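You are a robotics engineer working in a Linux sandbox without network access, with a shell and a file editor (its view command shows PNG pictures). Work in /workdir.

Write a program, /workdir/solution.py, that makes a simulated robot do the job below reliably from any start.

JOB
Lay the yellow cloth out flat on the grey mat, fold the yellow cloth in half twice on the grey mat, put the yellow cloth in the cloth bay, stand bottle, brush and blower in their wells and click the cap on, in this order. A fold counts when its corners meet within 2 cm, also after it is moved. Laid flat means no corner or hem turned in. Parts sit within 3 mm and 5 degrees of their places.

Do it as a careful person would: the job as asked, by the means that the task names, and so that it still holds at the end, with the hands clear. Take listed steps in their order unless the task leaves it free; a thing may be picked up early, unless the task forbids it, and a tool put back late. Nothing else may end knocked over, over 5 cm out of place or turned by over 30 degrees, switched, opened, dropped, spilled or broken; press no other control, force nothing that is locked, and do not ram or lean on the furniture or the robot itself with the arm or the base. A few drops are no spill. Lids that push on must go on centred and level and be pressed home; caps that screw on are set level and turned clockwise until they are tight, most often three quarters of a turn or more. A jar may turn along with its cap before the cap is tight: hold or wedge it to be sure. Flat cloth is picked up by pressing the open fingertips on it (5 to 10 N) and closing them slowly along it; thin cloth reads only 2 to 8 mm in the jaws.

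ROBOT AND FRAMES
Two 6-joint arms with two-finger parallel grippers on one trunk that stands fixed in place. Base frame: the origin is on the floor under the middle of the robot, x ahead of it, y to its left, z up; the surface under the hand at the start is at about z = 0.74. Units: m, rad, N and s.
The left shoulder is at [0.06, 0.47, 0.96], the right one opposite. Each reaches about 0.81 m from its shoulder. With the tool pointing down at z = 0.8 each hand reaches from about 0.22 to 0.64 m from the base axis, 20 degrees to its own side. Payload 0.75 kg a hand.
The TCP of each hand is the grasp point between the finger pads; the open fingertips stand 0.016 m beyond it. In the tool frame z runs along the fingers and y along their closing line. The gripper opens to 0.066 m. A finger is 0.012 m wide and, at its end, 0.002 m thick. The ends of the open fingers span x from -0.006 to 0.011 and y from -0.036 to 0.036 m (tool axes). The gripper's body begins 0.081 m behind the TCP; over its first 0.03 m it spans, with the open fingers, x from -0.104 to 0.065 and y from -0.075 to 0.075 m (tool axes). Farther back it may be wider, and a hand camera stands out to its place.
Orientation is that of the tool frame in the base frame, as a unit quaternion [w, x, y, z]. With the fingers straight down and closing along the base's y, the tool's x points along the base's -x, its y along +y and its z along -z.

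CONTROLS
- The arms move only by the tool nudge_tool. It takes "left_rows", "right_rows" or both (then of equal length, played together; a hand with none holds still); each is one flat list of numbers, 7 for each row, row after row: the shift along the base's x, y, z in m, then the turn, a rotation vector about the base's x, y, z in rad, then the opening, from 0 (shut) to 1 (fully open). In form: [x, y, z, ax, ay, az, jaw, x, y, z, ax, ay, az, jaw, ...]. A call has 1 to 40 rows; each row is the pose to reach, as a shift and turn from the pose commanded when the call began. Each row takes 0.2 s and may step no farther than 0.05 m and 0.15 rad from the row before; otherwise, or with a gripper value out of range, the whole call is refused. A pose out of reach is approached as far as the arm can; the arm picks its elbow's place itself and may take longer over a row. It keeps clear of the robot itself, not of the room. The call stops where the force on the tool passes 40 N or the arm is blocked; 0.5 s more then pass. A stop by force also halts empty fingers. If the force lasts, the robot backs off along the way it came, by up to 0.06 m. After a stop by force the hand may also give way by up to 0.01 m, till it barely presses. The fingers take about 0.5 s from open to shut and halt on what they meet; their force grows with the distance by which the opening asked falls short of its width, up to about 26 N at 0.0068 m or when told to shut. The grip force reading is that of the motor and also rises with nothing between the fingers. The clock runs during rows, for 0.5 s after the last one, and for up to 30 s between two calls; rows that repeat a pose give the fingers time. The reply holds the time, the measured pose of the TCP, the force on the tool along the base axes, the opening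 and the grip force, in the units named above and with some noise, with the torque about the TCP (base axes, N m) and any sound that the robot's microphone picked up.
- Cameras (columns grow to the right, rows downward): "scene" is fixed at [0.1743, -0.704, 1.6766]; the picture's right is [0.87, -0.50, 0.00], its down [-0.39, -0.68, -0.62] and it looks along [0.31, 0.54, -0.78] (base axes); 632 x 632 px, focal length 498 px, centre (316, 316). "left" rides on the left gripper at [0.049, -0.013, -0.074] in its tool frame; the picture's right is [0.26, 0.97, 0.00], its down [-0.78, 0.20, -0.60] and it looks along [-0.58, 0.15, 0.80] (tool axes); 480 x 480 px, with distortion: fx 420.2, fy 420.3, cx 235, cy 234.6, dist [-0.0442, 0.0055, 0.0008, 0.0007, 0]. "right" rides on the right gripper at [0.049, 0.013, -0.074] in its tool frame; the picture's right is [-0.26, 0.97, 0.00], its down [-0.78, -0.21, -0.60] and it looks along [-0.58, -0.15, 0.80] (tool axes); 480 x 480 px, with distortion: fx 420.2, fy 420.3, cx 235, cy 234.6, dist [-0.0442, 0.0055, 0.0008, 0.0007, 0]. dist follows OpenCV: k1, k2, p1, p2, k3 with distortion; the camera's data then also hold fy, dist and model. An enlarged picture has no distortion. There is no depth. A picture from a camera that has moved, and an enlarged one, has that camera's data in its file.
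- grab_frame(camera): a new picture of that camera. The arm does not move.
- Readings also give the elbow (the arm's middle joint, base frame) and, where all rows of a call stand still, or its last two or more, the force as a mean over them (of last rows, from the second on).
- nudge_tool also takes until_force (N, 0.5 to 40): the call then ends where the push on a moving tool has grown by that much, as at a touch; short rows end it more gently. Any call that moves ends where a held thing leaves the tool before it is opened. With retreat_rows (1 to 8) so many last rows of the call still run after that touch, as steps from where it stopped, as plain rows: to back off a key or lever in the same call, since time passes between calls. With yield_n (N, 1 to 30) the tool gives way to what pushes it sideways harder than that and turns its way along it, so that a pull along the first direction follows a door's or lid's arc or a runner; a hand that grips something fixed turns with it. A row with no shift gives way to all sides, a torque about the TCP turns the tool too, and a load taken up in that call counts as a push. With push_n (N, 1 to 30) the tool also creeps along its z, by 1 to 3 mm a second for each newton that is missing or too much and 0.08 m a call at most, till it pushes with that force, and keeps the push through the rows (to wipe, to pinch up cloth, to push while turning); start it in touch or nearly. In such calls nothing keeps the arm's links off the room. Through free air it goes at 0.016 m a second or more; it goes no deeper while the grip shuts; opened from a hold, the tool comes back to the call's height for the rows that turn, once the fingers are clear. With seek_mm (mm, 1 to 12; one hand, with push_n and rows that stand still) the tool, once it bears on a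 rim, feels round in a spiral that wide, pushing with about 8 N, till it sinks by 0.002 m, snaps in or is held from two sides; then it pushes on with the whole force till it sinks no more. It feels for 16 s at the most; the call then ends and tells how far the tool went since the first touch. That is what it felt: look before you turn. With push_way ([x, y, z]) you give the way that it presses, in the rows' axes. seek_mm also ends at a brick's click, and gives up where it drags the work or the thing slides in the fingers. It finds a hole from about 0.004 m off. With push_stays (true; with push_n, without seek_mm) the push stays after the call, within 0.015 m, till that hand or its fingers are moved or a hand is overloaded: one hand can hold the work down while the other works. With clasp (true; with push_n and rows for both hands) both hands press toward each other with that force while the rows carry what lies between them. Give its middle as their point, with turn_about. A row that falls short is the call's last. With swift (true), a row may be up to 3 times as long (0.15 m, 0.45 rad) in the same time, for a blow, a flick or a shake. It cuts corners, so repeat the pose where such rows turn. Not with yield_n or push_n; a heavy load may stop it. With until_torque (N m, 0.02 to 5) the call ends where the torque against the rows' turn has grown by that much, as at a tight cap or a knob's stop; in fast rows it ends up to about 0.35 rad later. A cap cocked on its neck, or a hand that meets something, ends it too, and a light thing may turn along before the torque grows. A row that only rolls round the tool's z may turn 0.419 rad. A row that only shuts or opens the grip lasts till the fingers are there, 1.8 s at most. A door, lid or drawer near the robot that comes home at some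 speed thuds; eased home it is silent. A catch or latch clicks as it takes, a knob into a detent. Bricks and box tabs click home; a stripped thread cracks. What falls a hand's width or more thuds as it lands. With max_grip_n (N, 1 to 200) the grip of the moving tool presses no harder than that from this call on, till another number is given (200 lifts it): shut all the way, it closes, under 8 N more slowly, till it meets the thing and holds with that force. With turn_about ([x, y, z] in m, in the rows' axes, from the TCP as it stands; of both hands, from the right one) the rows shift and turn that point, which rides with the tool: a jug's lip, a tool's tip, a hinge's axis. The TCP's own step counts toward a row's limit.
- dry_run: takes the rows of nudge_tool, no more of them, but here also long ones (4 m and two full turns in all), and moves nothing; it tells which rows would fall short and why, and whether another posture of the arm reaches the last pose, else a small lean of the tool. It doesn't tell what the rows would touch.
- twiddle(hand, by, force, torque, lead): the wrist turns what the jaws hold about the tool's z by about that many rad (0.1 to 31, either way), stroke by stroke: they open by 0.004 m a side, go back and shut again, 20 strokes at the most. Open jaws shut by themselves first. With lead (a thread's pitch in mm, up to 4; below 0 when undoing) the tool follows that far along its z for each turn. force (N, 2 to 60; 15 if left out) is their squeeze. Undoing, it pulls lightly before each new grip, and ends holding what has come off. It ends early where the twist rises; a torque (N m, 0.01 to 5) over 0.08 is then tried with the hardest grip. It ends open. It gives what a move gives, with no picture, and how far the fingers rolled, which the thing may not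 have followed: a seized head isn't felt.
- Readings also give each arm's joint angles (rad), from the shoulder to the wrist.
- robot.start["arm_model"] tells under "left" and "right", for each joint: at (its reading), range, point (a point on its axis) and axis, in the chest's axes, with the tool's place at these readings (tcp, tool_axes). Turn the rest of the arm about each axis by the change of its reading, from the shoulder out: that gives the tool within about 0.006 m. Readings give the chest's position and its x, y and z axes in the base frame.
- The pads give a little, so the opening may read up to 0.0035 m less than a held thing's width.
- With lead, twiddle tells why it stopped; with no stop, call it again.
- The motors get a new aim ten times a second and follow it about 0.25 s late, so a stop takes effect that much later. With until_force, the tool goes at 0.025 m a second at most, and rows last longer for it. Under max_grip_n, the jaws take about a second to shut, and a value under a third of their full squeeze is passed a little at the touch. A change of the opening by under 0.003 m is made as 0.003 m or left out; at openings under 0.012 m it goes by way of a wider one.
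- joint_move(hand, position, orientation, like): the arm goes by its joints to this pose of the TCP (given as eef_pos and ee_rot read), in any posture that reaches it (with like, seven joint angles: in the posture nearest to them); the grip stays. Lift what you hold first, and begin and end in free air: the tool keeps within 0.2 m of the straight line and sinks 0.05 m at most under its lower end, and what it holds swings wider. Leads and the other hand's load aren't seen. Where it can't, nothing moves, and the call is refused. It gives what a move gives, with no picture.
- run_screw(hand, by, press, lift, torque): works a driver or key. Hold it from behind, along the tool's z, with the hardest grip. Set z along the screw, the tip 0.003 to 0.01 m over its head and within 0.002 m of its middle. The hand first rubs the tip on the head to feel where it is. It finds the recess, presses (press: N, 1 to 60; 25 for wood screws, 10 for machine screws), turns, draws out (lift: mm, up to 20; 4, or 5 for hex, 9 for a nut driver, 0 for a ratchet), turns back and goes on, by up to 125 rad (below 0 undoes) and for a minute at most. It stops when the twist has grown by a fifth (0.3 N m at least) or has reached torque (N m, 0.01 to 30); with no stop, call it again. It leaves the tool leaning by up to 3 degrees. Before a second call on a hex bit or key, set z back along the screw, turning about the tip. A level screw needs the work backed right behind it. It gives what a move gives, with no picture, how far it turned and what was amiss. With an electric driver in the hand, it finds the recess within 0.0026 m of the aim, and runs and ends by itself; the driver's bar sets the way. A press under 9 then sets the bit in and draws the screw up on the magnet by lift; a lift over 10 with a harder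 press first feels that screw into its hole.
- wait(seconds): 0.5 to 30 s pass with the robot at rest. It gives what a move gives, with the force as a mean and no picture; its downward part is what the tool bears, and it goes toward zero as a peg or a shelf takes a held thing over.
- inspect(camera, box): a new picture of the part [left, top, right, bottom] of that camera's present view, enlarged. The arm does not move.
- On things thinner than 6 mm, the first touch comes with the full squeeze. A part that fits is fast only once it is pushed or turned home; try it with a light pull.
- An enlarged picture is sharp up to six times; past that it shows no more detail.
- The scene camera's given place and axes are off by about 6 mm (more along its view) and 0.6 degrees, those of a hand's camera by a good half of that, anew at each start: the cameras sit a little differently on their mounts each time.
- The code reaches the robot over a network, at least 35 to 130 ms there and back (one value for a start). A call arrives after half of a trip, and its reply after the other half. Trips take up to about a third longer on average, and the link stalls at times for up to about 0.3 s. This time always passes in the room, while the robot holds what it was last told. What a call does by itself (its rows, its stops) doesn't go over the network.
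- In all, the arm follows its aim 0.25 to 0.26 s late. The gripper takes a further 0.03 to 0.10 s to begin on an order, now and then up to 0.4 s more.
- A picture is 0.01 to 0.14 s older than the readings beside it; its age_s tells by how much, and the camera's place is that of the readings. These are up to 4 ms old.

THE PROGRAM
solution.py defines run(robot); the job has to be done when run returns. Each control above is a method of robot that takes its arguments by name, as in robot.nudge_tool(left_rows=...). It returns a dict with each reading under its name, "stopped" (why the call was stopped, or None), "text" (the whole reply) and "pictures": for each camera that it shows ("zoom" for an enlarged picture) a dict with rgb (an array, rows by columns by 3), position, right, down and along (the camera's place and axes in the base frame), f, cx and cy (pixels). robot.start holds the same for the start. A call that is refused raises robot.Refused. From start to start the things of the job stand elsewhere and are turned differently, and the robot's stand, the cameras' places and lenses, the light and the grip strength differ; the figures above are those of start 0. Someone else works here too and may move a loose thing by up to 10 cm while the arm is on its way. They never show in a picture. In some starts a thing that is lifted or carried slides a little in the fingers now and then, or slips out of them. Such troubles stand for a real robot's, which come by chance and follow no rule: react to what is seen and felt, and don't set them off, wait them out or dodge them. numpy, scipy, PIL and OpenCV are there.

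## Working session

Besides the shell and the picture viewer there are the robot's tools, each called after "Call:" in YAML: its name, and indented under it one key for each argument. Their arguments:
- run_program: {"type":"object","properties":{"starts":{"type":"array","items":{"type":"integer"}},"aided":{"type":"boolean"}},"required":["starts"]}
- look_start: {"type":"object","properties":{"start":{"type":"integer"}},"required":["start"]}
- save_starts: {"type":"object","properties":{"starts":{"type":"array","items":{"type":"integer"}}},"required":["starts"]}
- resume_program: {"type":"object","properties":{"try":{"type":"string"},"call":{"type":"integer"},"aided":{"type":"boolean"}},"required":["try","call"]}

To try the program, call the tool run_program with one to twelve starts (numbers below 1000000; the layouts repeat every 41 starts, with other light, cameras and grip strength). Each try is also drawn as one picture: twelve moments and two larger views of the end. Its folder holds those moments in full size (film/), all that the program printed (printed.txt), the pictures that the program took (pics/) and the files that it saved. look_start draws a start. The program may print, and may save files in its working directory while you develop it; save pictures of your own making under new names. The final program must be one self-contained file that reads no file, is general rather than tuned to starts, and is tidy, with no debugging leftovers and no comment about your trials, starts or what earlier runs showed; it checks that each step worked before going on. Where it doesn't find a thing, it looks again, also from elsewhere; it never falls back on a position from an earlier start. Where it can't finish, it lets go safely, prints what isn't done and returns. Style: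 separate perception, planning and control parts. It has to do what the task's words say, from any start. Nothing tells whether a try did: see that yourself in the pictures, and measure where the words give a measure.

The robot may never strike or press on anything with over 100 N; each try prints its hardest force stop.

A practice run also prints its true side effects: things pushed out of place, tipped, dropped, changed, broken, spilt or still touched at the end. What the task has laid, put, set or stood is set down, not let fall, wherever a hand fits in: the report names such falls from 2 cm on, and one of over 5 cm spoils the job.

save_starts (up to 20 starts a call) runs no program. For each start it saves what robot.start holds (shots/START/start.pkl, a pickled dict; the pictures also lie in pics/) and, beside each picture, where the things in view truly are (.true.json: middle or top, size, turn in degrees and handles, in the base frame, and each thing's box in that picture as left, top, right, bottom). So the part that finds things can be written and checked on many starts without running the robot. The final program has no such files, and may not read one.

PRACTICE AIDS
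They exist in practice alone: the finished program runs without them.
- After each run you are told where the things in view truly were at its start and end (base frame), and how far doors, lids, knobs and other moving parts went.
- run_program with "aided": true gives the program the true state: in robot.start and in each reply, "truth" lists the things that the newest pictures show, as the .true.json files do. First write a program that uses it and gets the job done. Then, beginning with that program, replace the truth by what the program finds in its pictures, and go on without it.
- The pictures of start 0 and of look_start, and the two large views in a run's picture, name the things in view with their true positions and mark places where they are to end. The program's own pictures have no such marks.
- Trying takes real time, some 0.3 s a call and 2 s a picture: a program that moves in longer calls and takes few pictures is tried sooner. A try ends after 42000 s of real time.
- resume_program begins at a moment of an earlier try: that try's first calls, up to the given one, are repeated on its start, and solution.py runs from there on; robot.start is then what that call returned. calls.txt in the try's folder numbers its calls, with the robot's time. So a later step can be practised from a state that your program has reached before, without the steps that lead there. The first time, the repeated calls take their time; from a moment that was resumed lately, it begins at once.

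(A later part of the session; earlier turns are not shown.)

Call:
run_program:
  starts: [2,3,7,10,11,13,16,19,24,32,36,37]
  aided: true

```text
start 2: the program ran to its end; ended at 383 s after 201 calls; force stops 0; side effects: none; picture: runs/020_start2/film.png
truly, at the start (base frame, m): yellow cloth middle [0.498, 0.123, 0.76], its own corners [[0.409, 0.2, 0.75], [0.433, 0.126, 0.741], [0.521, 0.012, 0.742], [0.519, 0.205, 0.752]], 24% lying open; cloth bay top [0.473, -0.47, 0.752], turned -90.0 degrees; screen cleaner bottle middle [0.323, -0.343, 0.799], turned 158.0 degrees; red vent brush middle [0.329, -0.498, 0.79], turned -90.0 degrees; black dust blower middle [0.329, -0.565, 0.798], turned -90.0 degrees; blue spray cap middle [0.329, -0.44, 0.762], turned -90.0 degrees; cleaning board middle [0.467, -0.47, 0.744], turned -90.0 degrees; blue cleaning case middle [0.502, -0.47, 0.762], turned -90.0 degrees; white lead plug middle [0.596, -0.643, 0.752], turned 0.0 degrees
truly, at the end (base frame, m): yellow cloth middle [0.381, -0.1, 0.746], its own corners [[0.306, 0.051, 0.752], [0.315, -0.236, 0.746], [0.473, -0.28, 0.741], [0.469, -0.004, 0.741]], 62% lying open; grey mat top [0.485, -0.12, 0.74], turned -90.0 degrees; cloth bay top [0.473, -0.47, 0.752], turned -90.0 degrees; screen cleaner bottle middle [0.323, -0.343, 0.799], turned 158.0 degrees; red vent brush middle [0.329, -0.498, 0.79], turned -90.0 degrees; black dust blower middle [0.329, -0.565, 0.798], turned -90.0 degrees; blue spray cap middle [0.329, -0.44, 0.762], turned -90.0 degrees
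spreading: the cloth slipped out
[383] spread failed 0.62
real 3393

start 3: the program ran to its end; ended at 405 s after 206 calls; force stops 0; side effects: none; picture: runs/020_start3/film.png
truly, at the start (base frame, m): yellow cloth middle [0.528, 0.272, 0.758], its own corners [[0.437, 0.341, 0.745], [0.431, 0.246, 0.741], [0.608, 0.191, 0.742], [0.555, 0.381, 0.741]], 24% lying open; cloth bay top [0.473, -0.42, 0.752], turned -90.0 degrees; screen cleaner bottle middle [0.318, -0.313, 0.799], turned 10.0 degrees; red vent brush middle [0.304, -0.456, 0.79], turned 25.0 degrees; black dust blower middle [0.329, -0.515, 0.798], turned -90.0 degrees; blue spray cap middle [0.329, -0.39, 0.762], turned -90.0 degrees; cleaning board middle [0.467, -0.42, 0.744], turned -90.0 degrees; blue cleaning case middle [0.502, -0.42, 0.762], turned -90.0 degrees
truly, at the end (base frame, m): yellow cloth middle [0.512, -0.072, 0.744], its own corners [[0.388, -0.243, 0.749], [0.567, -0.207, 0.745], [0.599, 0.095, 0.743], [0.384, 0.049, 0.741]], 71% lying open; grey mat top [0.485, -0.07, 0.74], turned -90.0 degrees; cloth bay top [0.473, -0.42, 0.752], turned -90.0 degrees; screen cleaner bottle middle [0.318, -0.313, 0.799], turned 10.0 degrees; red vent brush middle [0.304, -0.456, 0.79], turned 25.0 degrees; black dust blower middle [0.329, -0.515, 0.798], turned -90.0 degrees; blue spray cap middle [0.329, -0.39, 0.762], turned -90.0 degrees; cleaning board middle [0.467, -0.42, 0.744], turned -90.0 degrees
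spreading: a pinch came up empty
spreading: a pinch came up empty
[405] spread failed 0.71
real 3406

start 7: the program ran to its end; ended at 392 s after 228 calls; force stops 0; side effects: none; picture: runs/020_start7/film.png
truly, at the start (base frame, m): yellow cloth middle [0.58, 0.338, 0.759], its own corners [[0.463, 0.362, 0.747], [0.513, 0.298, 0.741], [0.648, 0.248, 0.742], [0.602, 0.436, 0.741]], 28% lying open; cloth bay top [0.473, -0.37, 0.752], turned -90.0 degrees; screen cleaner bottle middle [0.307, -0.289, 0.799], turned -148.0 degrees; red vent brush middle [0.304, -0.39, 0.79], turned 98.0 degrees; black dust blower middle [0.328, -0.486, 0.798], turned -170.0 degrees; blue spray cap middle [0.329, -0.34, 0.762], turned -90.0 degrees; cleaning board middle [0.467, -0.37, 0.744], turned -90.0 degrees; blue cleaning case middle [0.502, -0.37, 0.762], turned -90.0 degrees; white lead plug middle [0.596, -0.543, 0.752], turned 0.0 degrees; grey lead plug middle [0.583, -0.603, 0.752], turned -2.0 degrees; white lead middle [0.69, -0.543, 0.751]
truly, at the end (base frame, m): yellow cloth middle [0.472, -0.31, 0.767], its own corners [[0.571, -0.309, 0.763], [0.455, -0.318, 0.753], [0.497, -0.18, 0.785], [0.388, -0.168, 0.741]], 35% lying open; grey mat top [0.485, -0.02, 0.74], turned -90.0 degrees; cloth bay top [0.473, -0.37, 0.752], turned -90.0 degrees; screen cleaner bottle middle [0.307, -0.289, 0.799], turned -148.0 degrees; red vent brush middle [0.304, -0.39, 0.79], turned 98.0 degrees; black dust blower middle [0.328, -0.486, 0.798], turned -170.0 degrees; blue spray cap middle [0.329, -0.34, 0.762], turned -90.0 degrees; cleaning board middle [0.467, -0.37, 0.744], turned -90.0 degrees; blue cleaning case middle [0.502, -0.37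, 0.762], turned -90.0 degrees; white lead plug middle [0.596, -0.543, 0.752], turned 0.0 degrees; grey lead plug middle [0.583, -0.603, 0.752], turned -2.0 degrees; blue lead plug middle [0.553, -0.658, 0.752], turned -4.0 degrees; white lead middle [0.69, -0.543, 0.751]; grey lead middle [0.69, -0.603, 0.751]; lead board middle [0.69, -0.598, 0.744], turned -90.0 degrees; blue lead middle [0.69, -0.658, 0.75]
spreading: the corner is no longer there
[295] spread failed 0.97
[295] flat 0.97 call 177
[330] f1 [11, 315, 289, 313, 287, 37] 195
[365] f2 [134, 94, 41, 92, 121, 58] 212
[392] st [117, 150, 232, 148, 165, 118] [5, 126, 761]
real 3097

start 10: the program ran to its end; ended at 397 s after 209 calls; force stops 0; side effects: screen cloth is still touched; picture: runs/020_start10/film.png
truly, at the start (base frame, m): yellow cloth middle [0.464, 0.261, 0.76], its own corners [[0.377, 0.327, 0.753], [0.397, 0.269, 0.741], [0.473, 0.144, 0.741], [0.481, 0.348, 0.755]], 22% lying open; grey mat top [0.435, -0.07, 0.74], turned -90.0 degrees; cloth bay top [0.423, -0.42, 0.752], turned -90.0 degrees; screen cleaner bottle middle [0.279, -0.325, 0.799], turned -90.0 degrees; red vent brush middle [0.279, -0.448, 0.79], turned -90.0 degrees; black dust blower middle [0.283, -0.547, 0.798], turned -178.0 degrees; blue spray cap middle [0.274, -0.375, 0.762], turned 98.0 degrees; cleaning board middle [0.417, -0.42, 0.744], turned -90.0 degrees; blue cleaning case middle [0.452, -0.42, 0.762], turned -90.0 degrees
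truly, at the end (base frame, m): yellow cloth middle [0.518, -0.095, 0.821], its own corners [[0.449, -0.076, 0.745], [0.491, 0.003, 0.776], [0.522, -0.001, 0.776], [0.514, -0.153, 0.75]], 14% lying open; grey mat top [0.435, -0.07, 0.74], turned -90.0 degrees; cloth bay top [0.423, -0.42, 0.752], turned -90.0 degrees; screen cleaner bottle middle [0.279, -0.325, 0.799], turned -90.0 degrees; red vent brush middle [0.279, -0.448, 0.79], turned -90.0 degrees; black dust blower middle [0.283, -0.547, 0.798], turned -178.0 degrees; blue spray cap middle [0.274, -0.375, 0.762], turned 98.0 degrees; leaflet middle [0.762, -0.113, 0.873], turned -99.0 degrees; blue cleaning case middle [0.452, -0.42, 0.762], turned -90.0 degrees; cleaning board middle [0.417, -0.42, 0.744], turned -90.0 degrees
spreading: the arms have no free way
[335] spread failed 0.94
[335] flat 0.94 call 181
[369] f1 [12, 305, 305, 308, 307, 15] 199
[397] ERR [('n_cloth.py', 322), ('n_cloth.py', 304), ('n_cloth.py', 113), ('n_cloth.py', 98), ('m_control.py', 120)] Failed('a pose is out of reach')
real 3233

start 11: the program ran to its end; ended at 470 s after 250 calls; force stops 0; side effects: none; picture: runs/020_start11/film.png
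truly, at the start (base frame, m): yellow cloth middle [0.58, 0.243, 0.76], its own corners [[0.476, 0.276, 0.752], [0.536, 0.187, 0.742], [0.666, 0.153, 0.741], [0.55, 0.329, 0.741]], 22% lying open; grey mat top [0.485, -0.12, 0.74], turned -90.0 degrees; cloth bay top [0.473, -0.47, 0.752], turned -90.0 degrees; screen cleaner bottle middle [0.311, -0.372, 0.799], turned 149.0 degrees; red vent brush middle [0.329, -0.498, 0.79], turned -90.0 degrees; black dust blower middle [0.329, -0.565, 0.798], turned -90.0 degrees; cleaning board middle [0.467, -0.47, 0.744], turned -90.0 degrees; blue cleaning case middle [0.502, -0.47, 0.762], turned -90.0 degrees; leaflet middle [0.743, -0.071, 0.873], turned -79.0 degrees; white lead plug middle [0.596, -0.643, 0.752], turned 0.0 degrees
truly, at the end (base frame, m): yellow cloth middle [0.428, -0.283, 0.76], its own corners [[0.446, -0.232, 0.741], [0.396, -0.224, 0.741], [0.365, -0.266, 0.741], [0.472, -0.339, 0.741]], 27% lying open; grey mat top [0.485, -0.12, 0.74], turned -90.0 degrees; cloth bay top [0.473, -0.47, 0.752], turned -90.0 degrees; screen cleaner bottle middle [0.311, -0.372, 0.799], turned 149.0 degrees; red vent brush middle [0.329, -0.498, 0.79], turned -90.0 degrees; black dust blower middle [0.329, -0.565, 0.798], turned -90.0 degrees; blue spray cap middle [0.326, -0.421, 0.762], turned -81.0 degrees; cleaning board middle [0.467, -0.47, 0.744], turned -90.0 degrees; blue cleaning case middle [0.502, -0.47, 0.762], turned -90.0 degrees; leaflet middle [0.743, -0.071, 0.873], turned -79.0 degrees
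spreading: a pinch came up empty
spreading: the cloth slipped out
[358] spread failed 0.98
[358] flat 0.98 call 194
[393] f1 [6, 313, 306, 307, 300, 18] 212
[428] f2 [161, 193, 107, 33, 128, 155] 229
[470] st [51, 88, 110, 52, 138, 130] [-53, 205, 741]
real 4031

start 13: the program ran to its end; ended at 315 s after 173 calls; force stops 0; side effects: none; picture: runs/020_start13/film.png
truly, at the start (base frame, m): yellow cloth middle [0.495, 0.179, 0.758], its own corners [[0.402, 0.247, 0.741], [0.406, 0.154, 0.741], [0.58, 0.13, 0.741], [0.496, 0.273, 0.744]], 23% lying open; grey mat top [0.485, -0.12, 0.74], turned -90.0 degrees; cloth bay top [0.473, -0.47, 0.752], turned -90.0 degrees; screen cleaner bottle middle [0.332, -0.35, 0.799], turned 47.0 degrees; red vent brush middle [0.3, -0.515, 0.79], turned 78.0 degrees; black dust blower middle [0.331, -0.586, 0.798], turned -2.0 degrees; blue spray cap middle [0.31, -0.463, 0.762], turned 76.0 degrees; blue cleaning case middle [0.502, -0.47, 0.762], turned -90.0 degrees; cleaning board middle [0.467, -0.47, 0.744], turned -90.0 degrees; white lead plug middle [0.596, -0.643, 0.752], turned 0.0 degrees; white lead middle [0.69, -0.643, 0.751]; grey lead plug middle [0.583, -0.703, 0.752], turned -2.0 degrees; leaflet middle [0.845, -0.188, 0.873], turned -99.0 degrees
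truly, at the end (base frame, m): yellow cloth middle [0.394, -0.093, 0.749], its own corners [[0.307, -0.254, 0.741], [0.392, -0.094, 0.741], [0.287, 0.042, 0.743], [0.53, -0.085, 0.757]], 43% lying open; grey mat top [0.485, -0.12, 0.74], turned -90.0 degrees; cloth bay top [0.473, -0.47, 0.752], turned -90.0 degrees; screen cleaner bottle middle [0.332, -0.35, 0.799], turned 47.0 degrees; red vent brush middle [0.3, -0.515, 0.79], turned 78.0 degrees; black dust blower middle [0.331, -0.586, 0.798], turned -2.0 degrees; blue spray cap middle [0.31, -0.463, 0.762], turned 76.0 degrees
[314] spread failed 0.43
real 2663

start 16: the program ran to its end; ended at 469 s after 239 calls; force stops 0; side effects: none; picture: runs/020_start16/film.png
truly, at the start (base frame, m): yellow cloth middle [0.41, 0.174, 0.76], its own corners [[0.318, 0.222, 0.747], [0.342, 0.174, 0.741], [0.465, 0.068, 0.743], [0.413, 0.272, 0.741]], 21% lying open; grey mat top [0.435, -0.17, 0.74], turned -90.0 degrees; cloth bay top [0.423, -0.52, 0.752], turned -90.0 degrees; screen cleaner bottle middle [0.279, -0.425, 0.799], turned -90.0 degrees; red vent brush middle [0.383, -0.38, 0.782], turned -71.0 degrees; black dust blower middle [0.276, -0.584, 0.798], turned 170.0 degrees; blue spray cap middle [0.279, -0.49, 0.762], turned -90.0 degrees; cleaning board middle [0.417, -0.52, 0.744], turned -90.0 degrees; blue cleaning case middle [0.452, -0.52, 0.762], turned -90.0 degrees; leaflet middle [0.74, -0.3, 0.873], turned -99.0 degrees
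truly, at the end (base frame, m): yellow cloth middle [0.424, -0.472, 0.773], its own corners [[0.459, -0.35, 0.745], [0.421, -0.401, 0.767], [0.486, -0.567, 0.753], [0.481, -0.388, 0.772]], 33% lying open; grey mat top [0.435, -0.17, 0.74], turned -90.0 degrees; screen cleaner bottle middle [0.279, -0.425, 0.799], turned -90.0 degrees; red vent brush middle [0.373, -0.396, 0.772], turned -68.0 degrees; black dust blower middle [0.276, -0.584, 0.798], turned 170.0 degrees; blue spray cap middle [0.279, -0.49, 0.762], turned -90.0 degrees; cleaning board middle [0.417, -0.52, 0.744], turned -90.0 degrees; blue cleaning case middle [0.452, -0.52, 0.762], turned -90.0 degrees; white lead plug middle [0.546, -0.693, 0.752], turned 0.0 degrees
spreading: the corner is no longer there
[364] spread failed 0.95
[364] flat 0.95 call 185
[404] f1 [285, 326, 34, 46, 255, 295] 205
[442] f2 [60, 189, 111, 173, 130, 109] 223
[469] st [67, 219, 52, 179, 62, 180] [39, 94, 759]
real 3582

start 19: the program ran to its end; ended at 455 s after 230 calls; force stops 1, the hardest at 40 N; side effects: none; picture: runs/020_start19/film.png
truly, at the start (base frame, m): yellow cloth middle [0.486, 0.188, 0.76], its own corners [[0.399, 0.252, 0.741], [0.415, 0.132, 0.741], [0.575, 0.096, 0.741], [0.484, 0.294, 0.741]], 22% lying open; cloth bay top [0.473, -0.47, 0.752], turned -90.0 degrees; screen cleaner bottle middle [0.302, -0.347, 0.799], turned -42.0 degrees; red vent brush middle [0.325, -0.518, 0.79], turned -19.0 degrees; black dust blower middle [0.329, -0.565, 0.798], turned -90.0 degrees; blue spray cap middle [0.307, -0.446, 0.762], turned 107.0 degrees; blue cleaning case middle [0.502, -0.47, 0.762], turned -90.0 degrees; cleaning board middle [0.467, -0.47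, 0.744], turned -90.0 degrees; white lead plug middle [0.596, -0.643, 0.752], turned 0.0 degrees; white lead middle [0.69, -0.643, 0.751]; grey lead plug middle [0.583, -0.703, 0.752], turned -2.0 degrees
truly, at the end (base frame, m): yellow cloth middle [0.473, -0.459, 0.764], its own corners [[0.562, -0.367, 0.782], [0.524, -0.348, 0.764], [0.494, -0.515, 0.753], [0.56, -0.559, 0.766]], 33% lying open; grey mat top [0.485, -0.12, 0.74], turned -90.0 degrees; cloth bay top [0.473, -0.47, 0.752], turned -90.0 degrees; screen cleaner bottle middle [0.302, -0.347, 0.799], turned -42.0 degrees; red vent brush middle [0.325, -0.518, 0.79], turned -19.0 degrees; black dust blower middle [0.329, -0.565, 0.798], turned -90.0 degrees; blue spray cap middle [0.307, -0.446, 0.762], turned 107.0 degrees; cleaning board middle [0.467, -0.47, 0.744], turned -90.0 degrees; blue cleaning case middle [0.502, -0.47, 0.762], turned -90.0 degrees; white lead plug middle [0.596, -0.643, 0.752], turned 0.0 degrees; grey lead plug middle [0.583, -0.703, 0.752], turned -2.0 degrees; blue lead plug middle [0.553, -0.758, 0.752], turned -4.0 degrees; white lead middle [0.69, -0.643, 0.751]; grey lead middle [0.69, -0.703, 0.751]; lead board middle [0.69, -0.698, 0.744], turned -90.0 degrees; blue lead middle [0.69, -0.758, 0.75]
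spreading: a pinch came up empty
[355] spread failed 0.96
[355] flat 0.96 call 183
[389] f1 [300, 318, 23, 18, 283, 301] 199
[421] f2 [21, 202, 196, 186, 188, 94] 214
[455] st [46, 165, 193, 170, 214, 80] [62, 23, 766]
real 3515

start 24: the program ran to its end; ended at 287 s after 160 calls; force stops 0; side effects: none; picture: runs/020_start24/film.png
truly, at the start (base frame, m): yellow cloth middle [0.468, 0.249, 0.759], its own corners [[0.349, 0.257, 0.747], [0.408, 0.193, 0.746], [0.59, 0.211, 0.745], [0.441, 0.353, 0.741]], 22% lying open; grey mat top [0.485, -0.07, 0.74], turned -90.0 degrees; cloth bay top [0.473, -0.42, 0.752], turned -90.0 degrees; screen cleaner bottle middle [0.3, -0.445, 0.799], turned 164.0 degrees; red vent brush middle [0.346, -0.46, 0.79], turned 88.0 degrees; black dust blower middle [0.326, -0.544, 0.798], turned 5.0 degrees; blue spray cap middle [0.339, -0.339, 0.762], turned 138.0 degrees; cleaning board middle [0.467, -0.42, 0.744], turned -90.0 degrees; blue cleaning case middle [0.502, -0.42, 0.762], turned -90.0 degrees
truly, at the end (base frame, m): yellow cloth middle [0.432, -0.063, 0.744], its own corners [[0.552, 0.105, 0.751], [0.314, 0.051, 0.741], [0.318, -0.226, 0.753], [0.583, -0.193, 0.75]], 80% lying open; grey mat top [0.485, -0.07, 0.74], turned -90.0 degrees; cloth bay top [0.473, -0.42, 0.752], turned -90.0 degrees; screen cleaner bottle middle [0.3, -0.445, 0.799], turned 164.0 degrees; red vent brush middle [0.346, -0.46, 0.79], turned 88.0 degrees; black dust blower middle [0.326, -0.544, 0.798], turned 5.0 degrees; blue spray cap middle [0.339, -0.339, 0.762], turned 138.0 degrees; cleaning board middle [0.467, -0.42, 0.744], turned -90.0 degrees
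spreading: a pinch came up empty
[287] spread failed 0.8
real 2431

start 32: the program ran to its end; ended at 353 s after 189 calls; force stops 1, the hardest at 40 N; side effects: none; picture: runs/020_start32/film.png
truly, at the start (base frame, m): yellow cloth middle [0.403, 0.205, 0.76], its own corners [[0.311, 0.257, 0.746], [0.338, 0.198, 0.741], [0.455, 0.089, 0.741], [0.422, 0.315, 0.741]], 22% lying open; grey mat top [0.435, -0.07, 0.74], turned -90.0 degrees; cloth bay top [0.423, -0.42, 0.752], turned -90.0 degrees; screen cleaner bottle middle [0.279, -0.325, 0.799], turned -90.0 degrees; red vent brush middle [0.279, -0.448, 0.79], turned -90.0 degrees; black dust blower middle [0.279, -0.515, 0.798], turned -90.0 degrees; blue spray cap middle [0.248, -0.373, 0.762], turned 36.0 degrees; cleaning board middle [0.417, -0.42, 0.744], turned -90.0 degrees; blue cleaning case middle [0.452, -0.42, 0.762], turned -90.0 degrees
truly, at the end (base frame, m): yellow cloth middle [0.508, -0.017, 0.747], its own corners [[0.529, 0.137, 0.743], [0.403, -0.066, 0.741], [0.531, -0.216, 0.768], [0.522, 0.064, 0.741]], 47% lying open; grey mat top [0.435, -0.07, 0.74], turned -90.0 degrees; cloth bay top [0.423, -0.42, 0.752], turned -90.0 degrees; screen cleaner bottle middle [0.279, -0.325, 0.799], turned -90.0 degrees; red vent brush middle [0.279, -0.448, 0.79], turned -90.0 degrees; black dust blower middle [0.279, -0.515, 0.798], turned -90.0 degrees; blue spray cap middle [0.248, -0.373, 0.762], turned 36.0 degrees; cleaning board middle [0.417, -0.42, 0.744], turned -90.0 degrees
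spreading: a pinch came up empty
[353] spread failed 0.47
real 3001

start 36: the program ran to its end; ended at 329 s after 176 calls; force stops 1, the hardest at 40 N; side effects: none; picture: runs/020_start36/film.png
truly, at the start (base frame, m): yellow cloth middle [0.548, 0.181, 0.759], its own corners [[0.457, 0.236, 0.746], [0.485, 0.177, 0.741], [0.606, 0.067, 0.741], [0.577, 0.286, 0.741]], 22% lying open; cloth bay top [0.473, -0.47, 0.752], turned -90.0 degrees; screen cleaner bottle middle [0.323, -0.357, 0.799], turned -59.0 degrees; red vent brush middle [0.329, -0.498, 0.79], turned -90.0 degrees; black dust blower middle [0.31, -0.593, 0.798], turned 0.0 degrees; blue spray cap middle [0.329, -0.44, 0.762], turned -90.0 degrees; cleaning board middle [0.467, -0.47, 0.744], turned -90.0 degrees; blue cleaning case middle [0.502, -0.47, 0.762], turned -90.0 degrees
truly, at the end (base frame, m): yellow cloth middle [0.413, -0.063, 0.748], its own corners [[0.326, -0.209, 0.75], [0.321, 0.048, 0.741], [0.553, 0.084, 0.741], [0.474, -0.189, 0.741]], 61% lying open; grey mat top [0.485, -0.12, 0.74], turned -90.0 degrees; cloth bay top [0.473, -0.47, 0.752], turned -90.0 degrees; screen cleaner bottle middle [0.323, -0.357, 0.799], turned -59.0 degrees; red vent brush middle [0.329, -0.498, 0.79], turned -90.0 degrees; black dust blower middle [0.31, -0.593, 0.798], turned 0.0 degrees; blue spray cap middle [0.329, -0.44, 0.762], turned -90.0 degrees
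spreading: a pinch came up empty
spreading: a pinch came up empty
[329] spread failed 0.61
real 2861

start 37: the program ran to its end; ended at 399 s after 215 calls; force stops 0; side effects: none; picture: runs/020_start37/film.png
truly, at the start (base frame, m): yellow cloth middle [0.469, 0.141, 0.76], its own corners [[0.359, 0.144, 0.749], [0.418, 0.065, 0.741], [0.581, 0.117, 0.743], [0.426, 0.241, 0.741]], 21% lying open; grey mat top [0.435, -0.17, 0.74], turned -90.0 degrees; cloth bay top [0.423, -0.52, 0.752], turned -90.0 degrees; screen cleaner bottle middle [0.262, -0.443, 0.799], turned -135.0 degrees; red vent brush middle [0.279, -0.548, 0.79], turned -90.0 degrees; black dust blower middle [0.271, -0.62, 0.798], turned 158.0 degrees; blue spray cap middle [0.279, -0.49, 0.762], turned -90.0 degrees; cleaning board middle [0.417, -0.52, 0.744], turned -90.0 degrees; blue cleaning case middle [0.452, -0.52, 0.762], turned -90.0 degrees; white lead plug middle [0.546, -0.693, 0.752], turned 0.0 degrees
truly, at the end (base frame, m): yellow cloth middle [0.41, -0.465, 0.767], its own corners [[0.49, -0.545, 0.753], [0.478, -0.421, 0.755], [0.341, -0.311, 0.748], [0.419, -0.379, 0.754]], 36% lying open; grey mat top [0.435, -0.17, 0.74], turned -90.0 degrees; cloth bay top [0.423, -0.52, 0.752], turned -90.0 degrees; screen cleaner bottle middle [0.262, -0.443, 0.799], turned -135.0 degrees; red vent brush middle [0.279, -0.548, 0.79], turned -90.0 degrees; black dust blower middle [0.271, -0.62, 0.798], turned 158.0 degrees; blue spray cap middle [0.279, -0.49, 0.762], turned -90.0 degrees; cleaning board middle [0.417, -0.52, 0.744], turned -90.0 degrees; blue cleaning case middle [0.452, -0.52, 0.762], turned -90.0 degrees; white lead plug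 middle [0.546, -0.693, 0.752], turned 0.0 degrees
spreading: the corner is no longer there
[299] spread failed 0.86
[299] flat 0.86 call 167
[334] f1 [8, 301, 299, 296, 295, 65] 186
[370] f2 [186, 222, 104, 36, 166, 194] 202
[399] st [125, 277, 181, 176, 72, 104] [9, 106, 753]
real 3290
```

```bash
cd /workdir; for s in 11 19; do python dev/sheet.py 020_start$s /tmp/s$s.png 5 & done; wait; grep -v "^.*carried" runs/020_start11/log.txt | tail -32 | cut -c1-330
```

```text
[170 326] hang {'l': (3, 6, [634, 49, 1052], 0.0016), 'r': (0, 8, [636, -239, 1050], 0.0018)} ([[632, -242, 1056], [624, -234, 768], [620, 65, 760], [638, 53, 1054]], 0.08)
[174 334] released ([[283, -241, 748], [576, -246, 741], [588, 59, 749], [297, 52, 755]], 0.93)
[174 334] variant {'hem': 0.0, 'flip': 1.0, 'slack': 0.003, 'trail': 0.5, 'speed': 0.24, 'outward': 1.0, 'square': 1.0, 'span0': 0.286, 'way': -1.0, 'span': 0.287}
[180 341] outline area 0.96 ([[283, -241, 748], [576, -246, 741], [588, 59, 749], [297, 52, 755]], 0.93) [((0.84), 1, 7), ((1.0), 2, 7), ((0.89), 0, 3)]
[180 341]    sheet [300, 317, 299, 311] ragged 10 blunt [6, 10, 5, 10] true sides [293, 305, 291, 293]
[188 353] drawn ([[275, -247, 744], [573, -245, 741], [588, 60, 749], [285, 59, 751]], 0.98)
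[194 358] outline area 0.99 ([[275, -247, 744], [573, -245, 741], [588, 60, 749], [285, 59, 751]], 0.98) [((0.55), 0, 4), ((0.94), 1, 6), ((1.0), 2, 7), ((0.24), 3, 8)]
[194 358]    sheet [308, 314, 313, 316] ragged 13 blunt [4, 13, 0, 8] true sides [298, 305, 303, 306]
[194 358] spread failed 0.98
[194 358] flat 0.98 call 194
[195 364] pinch {'l': ([435, 55, 740], (-1.58), (0.0), 0.5), 'r': ([432, -238, 740], (-1.58), (0.0), 0.5)} ([[275, -247, 744], [573, -245, 741], [588, 60, 749], [285, 59, 751]], 0.98)
[200 371] pinched {'l': (3, 135, [437, 53, 743], 0.0024), 'r': (1, 128, [436, -234, 743], 0.0022)} ([[295, -248, 744], [564, -244, 741], [575, 65, 749], [302, 59, 751]], 0.88)
[202 378] hang {'l': (3, 140, [301, 42, 909], 0.0022), 'r': (1, 127, [585, 36, 913], 0.0022)} ([[610, 21, 778], [599, 22, 788], [296, 53, 769], [302, 29, 770]], 0.11)
[206 385] released ([[601, -8, 741], [595, -6, 742], [288, -16, 757], [294, -20, 741]], 0.48)
[212 393] outline area 0.49 ([[601, -8, 741], [595, -6, 742], [288, -16, 757], [294, -20, 741]], 0.48) [((1.0), 3, 133), ((1.0), 0, 147), ((0.77), 0, 9), ((0.98), 3, 7)]
[212 393]    sheet [321, 167, 314, 137] ragged 15 blunt [2, 2, 17, 6] true sides [6, 307, 18, 306]
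[212 393] f1 [6, 313, 306, 307, 300, 18] 212
[214 400] pinch {'l': ([444, -16, 740], (-1.51), (0.4), 0.5), 'r': ([452, -142, 740], (1.64), (0.6), 0.5)} ([[601, -8, 741], [595, -6, 742], [288, -16, 757], [294, -20, 741]], 0.48)
[220 413] pinched {'l': (2, 137, [449, -21, 745], 0.0018), 'r': (1, 180, [455, -138, 746], 0.0084)} ([[601, -23, 741], [589, -19, 741], [313, -12, 759], [305, -24, 741]], 0.45)
[222 418] hang {'l': (1, 138, [569, -16, 909], 0.0018), 'r': (0, 175, [569, -143, 911], 0.002)} ([[586, -182, 741], [573, -29, 772], [558, -11, 760], [504, -136, 741]], 0.12)
[226 424] released ([[586, -171, 741], [529, -20, 742], [520, 11, 742], [483, -140, 741]], 0.33)
[229 428] outline area 0.33 ([[586, -171, 741], [529, -20, 742], [520, 11, 742], [483, -140, 741]], 0.33) [((0.25), 3, 92), ((1.0), 0, 80), ((0.3), 0, 2), ((0.63), 1, 18), ((0.5), 2, 3), ((0.42), 2, 122)]
[229 428]    sheet [243, 284, 139, 138] ragged 27 blunt [3, 45, 1, 16] true sides [161, 33, 155, 107]
[229 428] f2 [161, 193, 107, 33, 128, 155] 229
[230 432] pinch {'r': ([491, -179, 740], (0.22), (0.0), 0.5)} ([[586, -171, 741], [529, -20, 742], [520, 11, 742], [483, -140, 741]], 0.33)
[236 439] STOP stopped in row 2 (right hand): the held thing left the tool; the commanded pose is now the measured one
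[237 446] pinched {'r': (3, 35, [493, -174, 747], 0.0066)} ([[594, -162, 742], [529, -20, 742], [519, 12, 741], [487, -140, 741]], 0.32)
[240 452] hang {'r': (0, 88, [466, -376, 932], 0.0032)} ([[492, -405, 853], [484, -341, 779], [363, -255, 741], [475, -343, 741]], 0.19)
[244 464] released ([[494, -523, 753], [507, -401, 768], [360, -275, 741], [467, -341, 741]], 0.37)
[250 470] outline area 0.29 ([[442, -235, 741], [392, -227, 741], [360, -269, 741], [467, -343, 741]], 0.27) [((0.93), 3, 61), ((0.98), 3, 61), ((0.67), 3, 70), ((0.27), 1, 34)]
[250 470]    sheet [198, 261, 198, 261] ragged 93 blunt [56, 20, 12, 110] true sides [51, 52, 130, 110]
[250 470] st [51, 88, 110, 52, 138, 130] [-53, 205, 741]
```

View /tmp/s11.png

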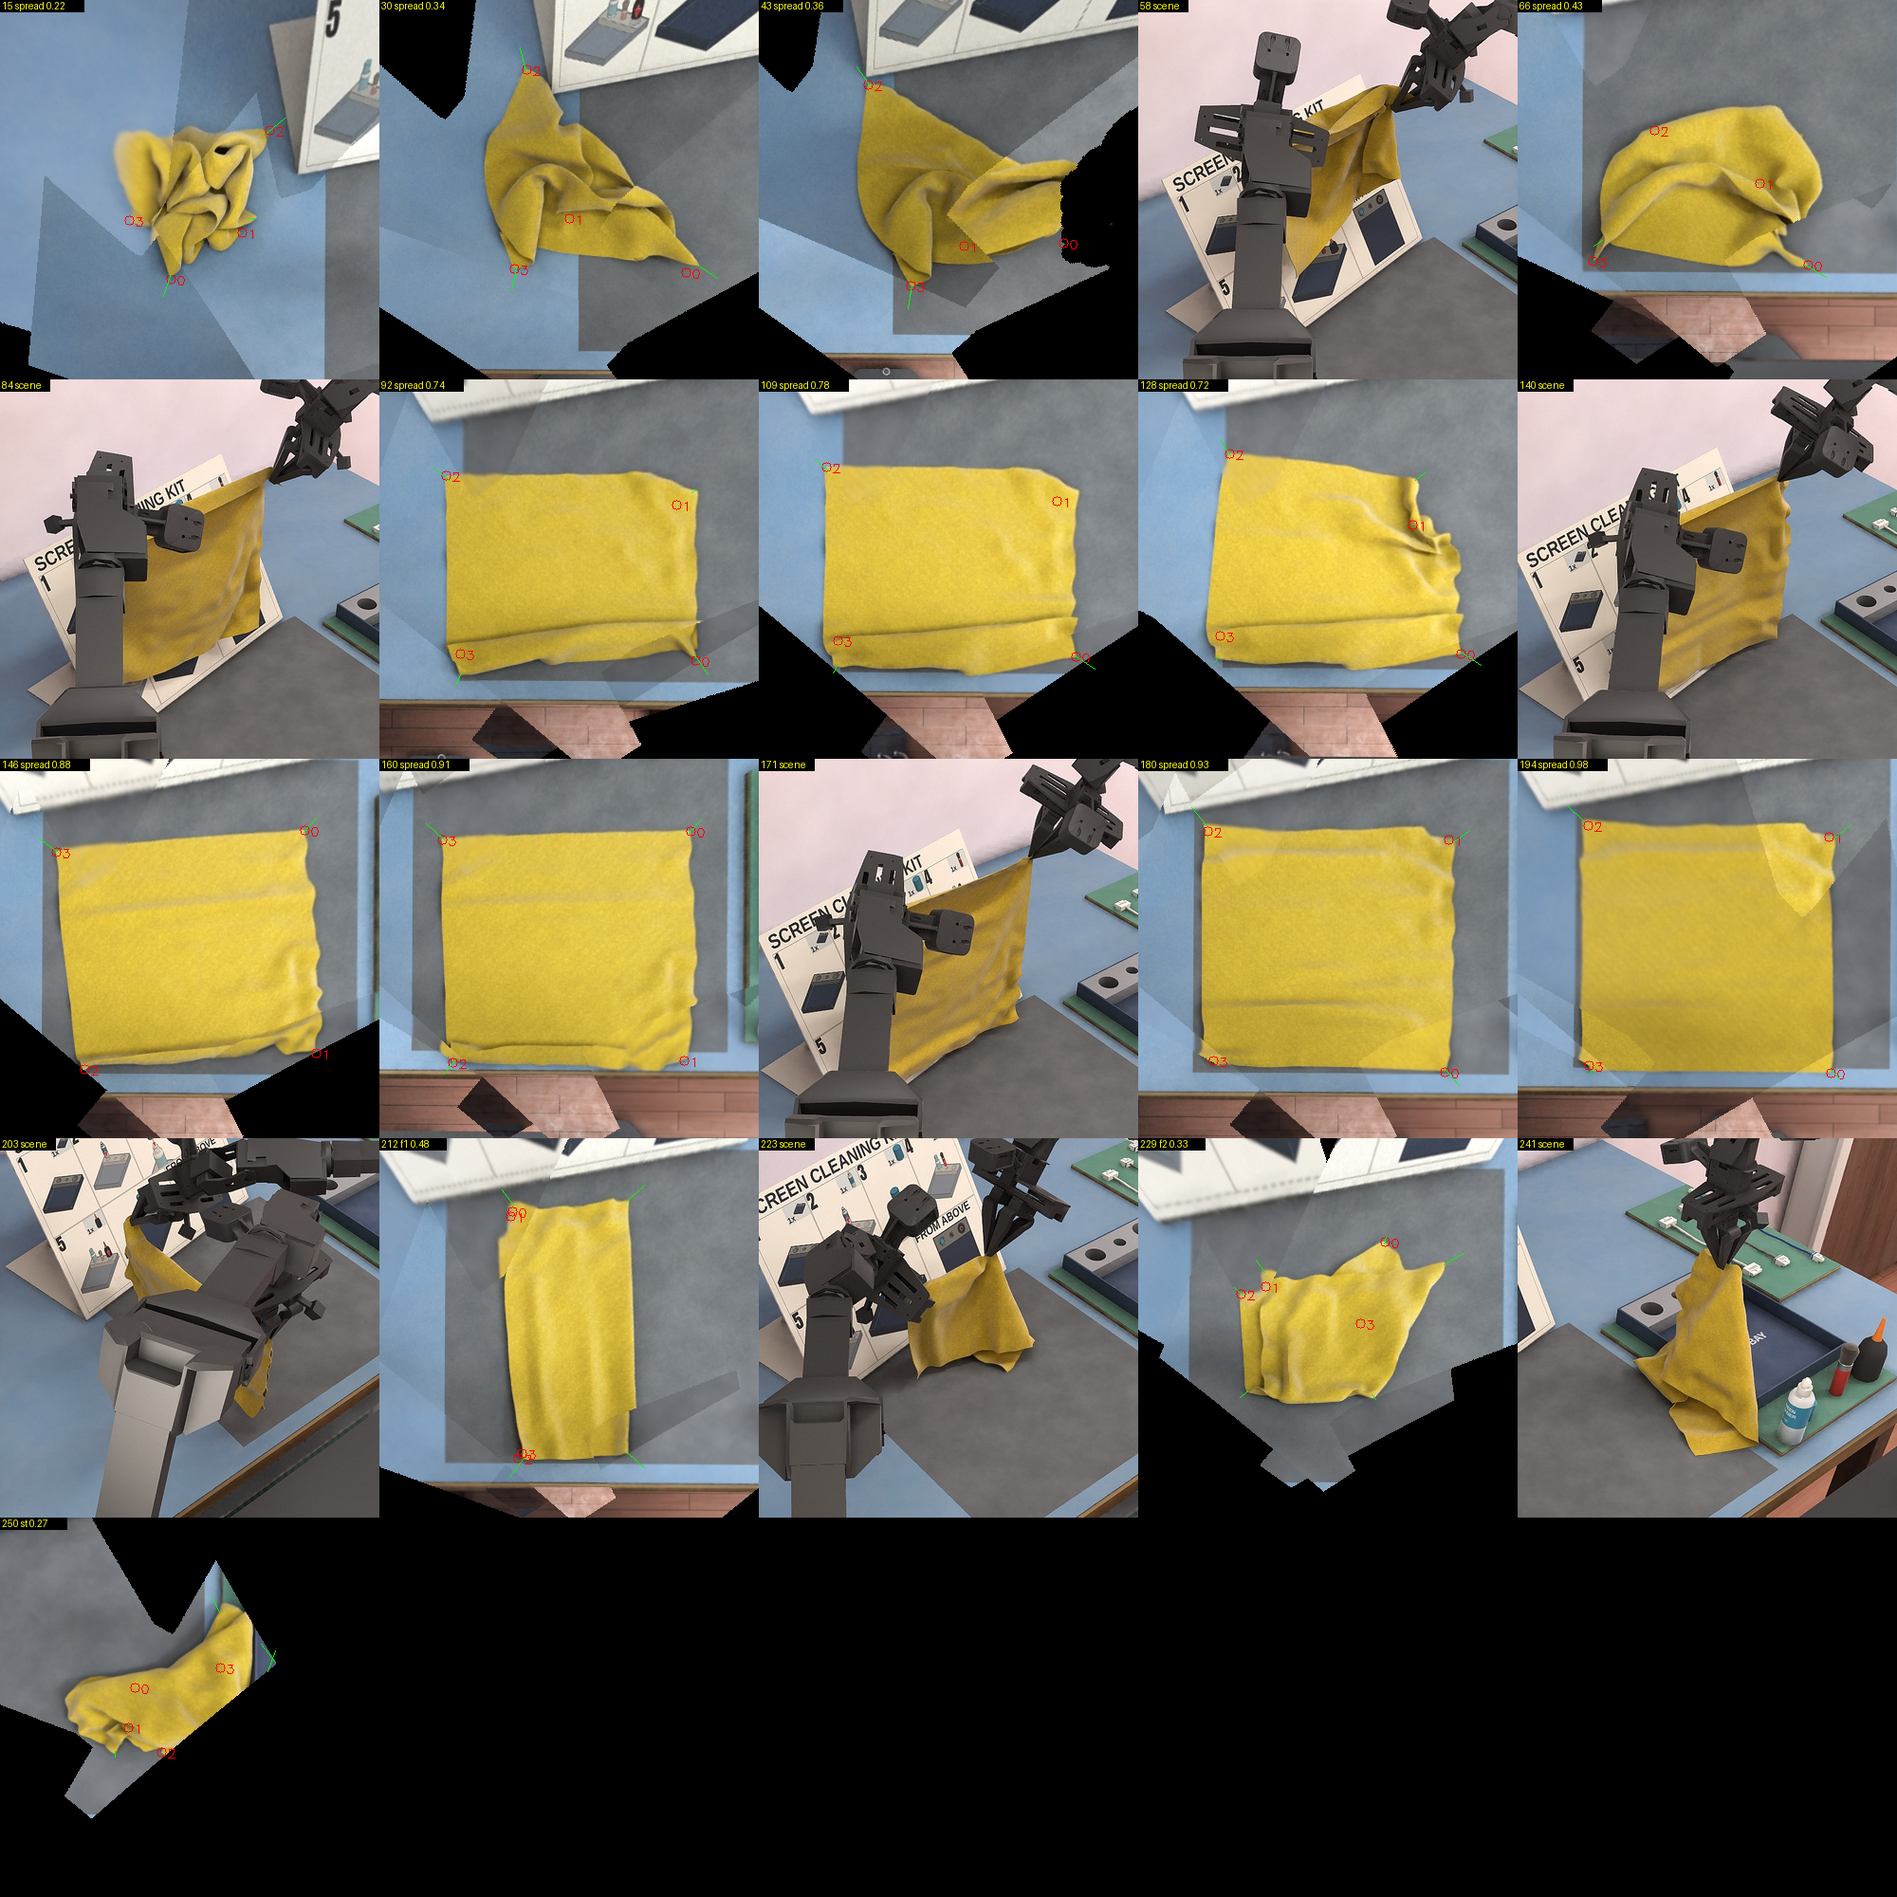

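```bash
cd /workdir; for s in 7 10 11 16 19 37; do echo == $s; awk '/\] f1 /{f=1} f' runs/020_start$s/log.txt | grep -E "pinch|hang|f1|f2" | head -6| cut -c1-260; done
```

```text
== 7
[195 330] f1 [11, 315, 289, 313, 287, 37] 195
[197 337] pinch {'l': ([448, -19, 740], (-1.52), (0.5), 0.5), 'r': ([454, -147, 740], (1.62), (0.5), 0.5)} ([[601, -3, 749], [599, -10, 741], [286, -20, 741], [313, -25, 766]], 0.49)
[203 350] pinched {'l': (3, 129, [451, -22, 746], 0.0088), 'r': (3, 172, [458, -143, 745], 0.0023)} ([[580, -7, 748], [581, -12, 742], [295, -34, 741], [325, -36, 766]], 0.45)
[205 354] hang {'l': (3, 132, [576, -15, 903], 0.0017), 'r': (1, 169, [576, -145, 910], 0.0019)} ([[590, -39, 763], [574, -161, 741], [499, -123, 741], [550, -40, 776]], 0.15)
[212 365] f2 [134, 94, 41, 92, 121, 58] 212
[213 369] pinch {'r': ([484, -189, 740], (0.13), (0.0), 0.5)} ([[539, -30, 741], [552, -163, 741], [482, -105, 741], [504, -51, 741]], 0.28)
== 10
[199 369] f1 [12, 305, 305, 308, 307, 15] 199
[200 376] pinch {'l': ([400, -33, 740], (1.65), (0.3), 0.5), 'r': ([409, -144, 740], (-1.5), (0.3), 0.5)} ([[243, -29, 745], [241, -41, 744], [548, -18, 757], [548, -31, 750]], 0.44)
[206 393] pinched {'l': (2, 128, [405, -39, 745], 0.0023), 'r': (3, 172, [413, -142, 744], 0.008)} ([[258, -28, 745], [260, -37, 745], [528, -6, 743], [548, -36, 749]], 0.42)
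[208 397] hang {'l': (2, 131, [525, -20, 906], 0.0023), 'r': (3, 162, [522, -134, 911], 0.0019)} ([[448, -75, 745], [489, 3, 776], [521, -1, 776], [513, -152, 750]], 0.14)
== 11
[212 393] f1 [6, 313, 306, 307, 300, 18] 212
[214 400] pinch {'l': ([444, -16, 740], (-1.51), (0.4), 0.5), 'r': ([452, -142, 740], (1.64), (0.6), 0.5)} ([[601, -8, 741], [595, -6, 742], [288, -16, 757], [294, -20, 741]], 0.48)
[220 413] pinched {'l': (2, 137, [449, -21, 745], 0.0018), 'r': (1, 180, [455, -138, 746], 0.0084)} ([[601, -23, 741], [589, -19, 741], [313, -12, 759], [305, -24, 741]], 0.45)
[222 418] hang {'l': (1, 138, [569, -16, 909], 0.0018), 'r': (0, 175, [569, -143, 911], 0.002)} ([[586, -182, 741], [573, -29, 772], [558, -11, 760], [504, -136, 741]], 0.12)
[229 428] f2 [161, 193, 107, 33, 128, 155] 229
[230 432] pinch {'r': ([491, -179, 740], (0.22), (0.0), 0.5)} ([[586, -171, 741], [529, -20, 742], [520, 11, 742], [483, -140, 741]], 0.33)
== 16
[205 404] f1 [285, 326, 34, 46, 255, 295] 205
[207 411] pinch {'l': ([403, -29, 740], (-1.59), (0.5), 0.5), 'r': ([400, -159, 740], (1.55), (0.5), 0.5)} ([[561, -40, 759], [277, -46, 742], [236, -25, 741], [531, -28, 749]], 0.51)
[213 424] pinched {'l': (1, 112, [403, -34, 746], 0.002), 'r': (1, 158, [404, -155, 744], 0.0083)} ([[540, -25, 763], [292, -44, 742], [252, -23, 741], [534, -26, 752]], 0.47)
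[215 428] hang {'l': (1, 119, [523, -48, 910], 0.0018), 'r': (1, 161, [521, -178, 912], 0.002)} ([[541, -55, 761], [510, -70, 794], [469, -232, 741], [561, -127, 752]], 0.16)
[223 442] f2 [60, 189, 111, 173, 130, 109] 223
[224 446] pinch {'r': ([430, -234, 740], (0.09), (0.0), 0.5)} ([[492, -40, 751], [435, -56, 746], [464, -227, 741], [532, -143, 753]], 0.37)
== 19
[199 389] f1 [300, 318, 23, 18, 283, 301] 199
[200 396] pinch {'l': ([445, -18, 740], (1.61), (0.3), 0.5), 'r': ([451, -148, 740], (-1.53), (0.1), 0.5)} ([[604, -5, 756], [305, -25, 745], [287, -25, 741], [588, -20, 750]], 0.5)
[205 404] pinched {'l': (1, 128, [450, -22, 745], 0.0022), 'r': (3, 174, [457, -145, 743], 0.0019)} ([[592, 0, 752], [323, -24, 743], [303, -27, 741], [582, -23, 746]], 0.46)
[207 408] hang {'l': (1, 138, [571, -16, 906], 0.0022), 'r': (3, 167, [572, -142, 915], 0.0019)} ([[586, -17, 761], [565, -26, 769], [502, -181, 741], [604, -142, 751]], 0.13)
[214 421] f2 [21, 202, 196, 186, 188, 94] 214
[215 426] pinch {'r': ([489, -193, 740], (0.17), (0.0), 0.5)} ([[531, 1, 754], [516, -12, 748], [488, -196, 741], [581, -188, 750]], 0.33)
== 37
[186 334] f1 [8, 301, 299, 296, 295, 65] 186
[187 341] pinch {'l': ([415, -17, 740], (1.51), (0.2), 0.5), 'r': ([406, -164, 740], (-1.63), (0.1), 0.5)} ([[560, -58, 743], [556, -51, 741], [267, 12, 741], [261, -52, 748]], 0.53)
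[193 353] pinched {'l': (1, 132, [417, -20, 745], 0.0066), 'r': (3, 171, [409, -161, 742], 0.0018)} ([[557, -68, 742], [546, -49, 741], [286, 13, 741], [267, -66, 756]], 0.51)
[195 358] hang {'l': (1, 133, [527, -35, 909], 0.0024), 'r': (0, 175, [527, -182, 912], 0.0018)} ([[567, -206, 743], [522, -37, 776], [518, -12, 773], [456, -166, 750]], 0.15)
[202 370] f2 [186, 222, 104, 36, 166, 194] 202
[203 374] pinch {'r': ([448, -212, 740], (0.14), (0.0), 0.5)} ([[555, -210, 742], [495, -34, 741], [479, -2, 747], [452, -194, 745]], 0.36)
```

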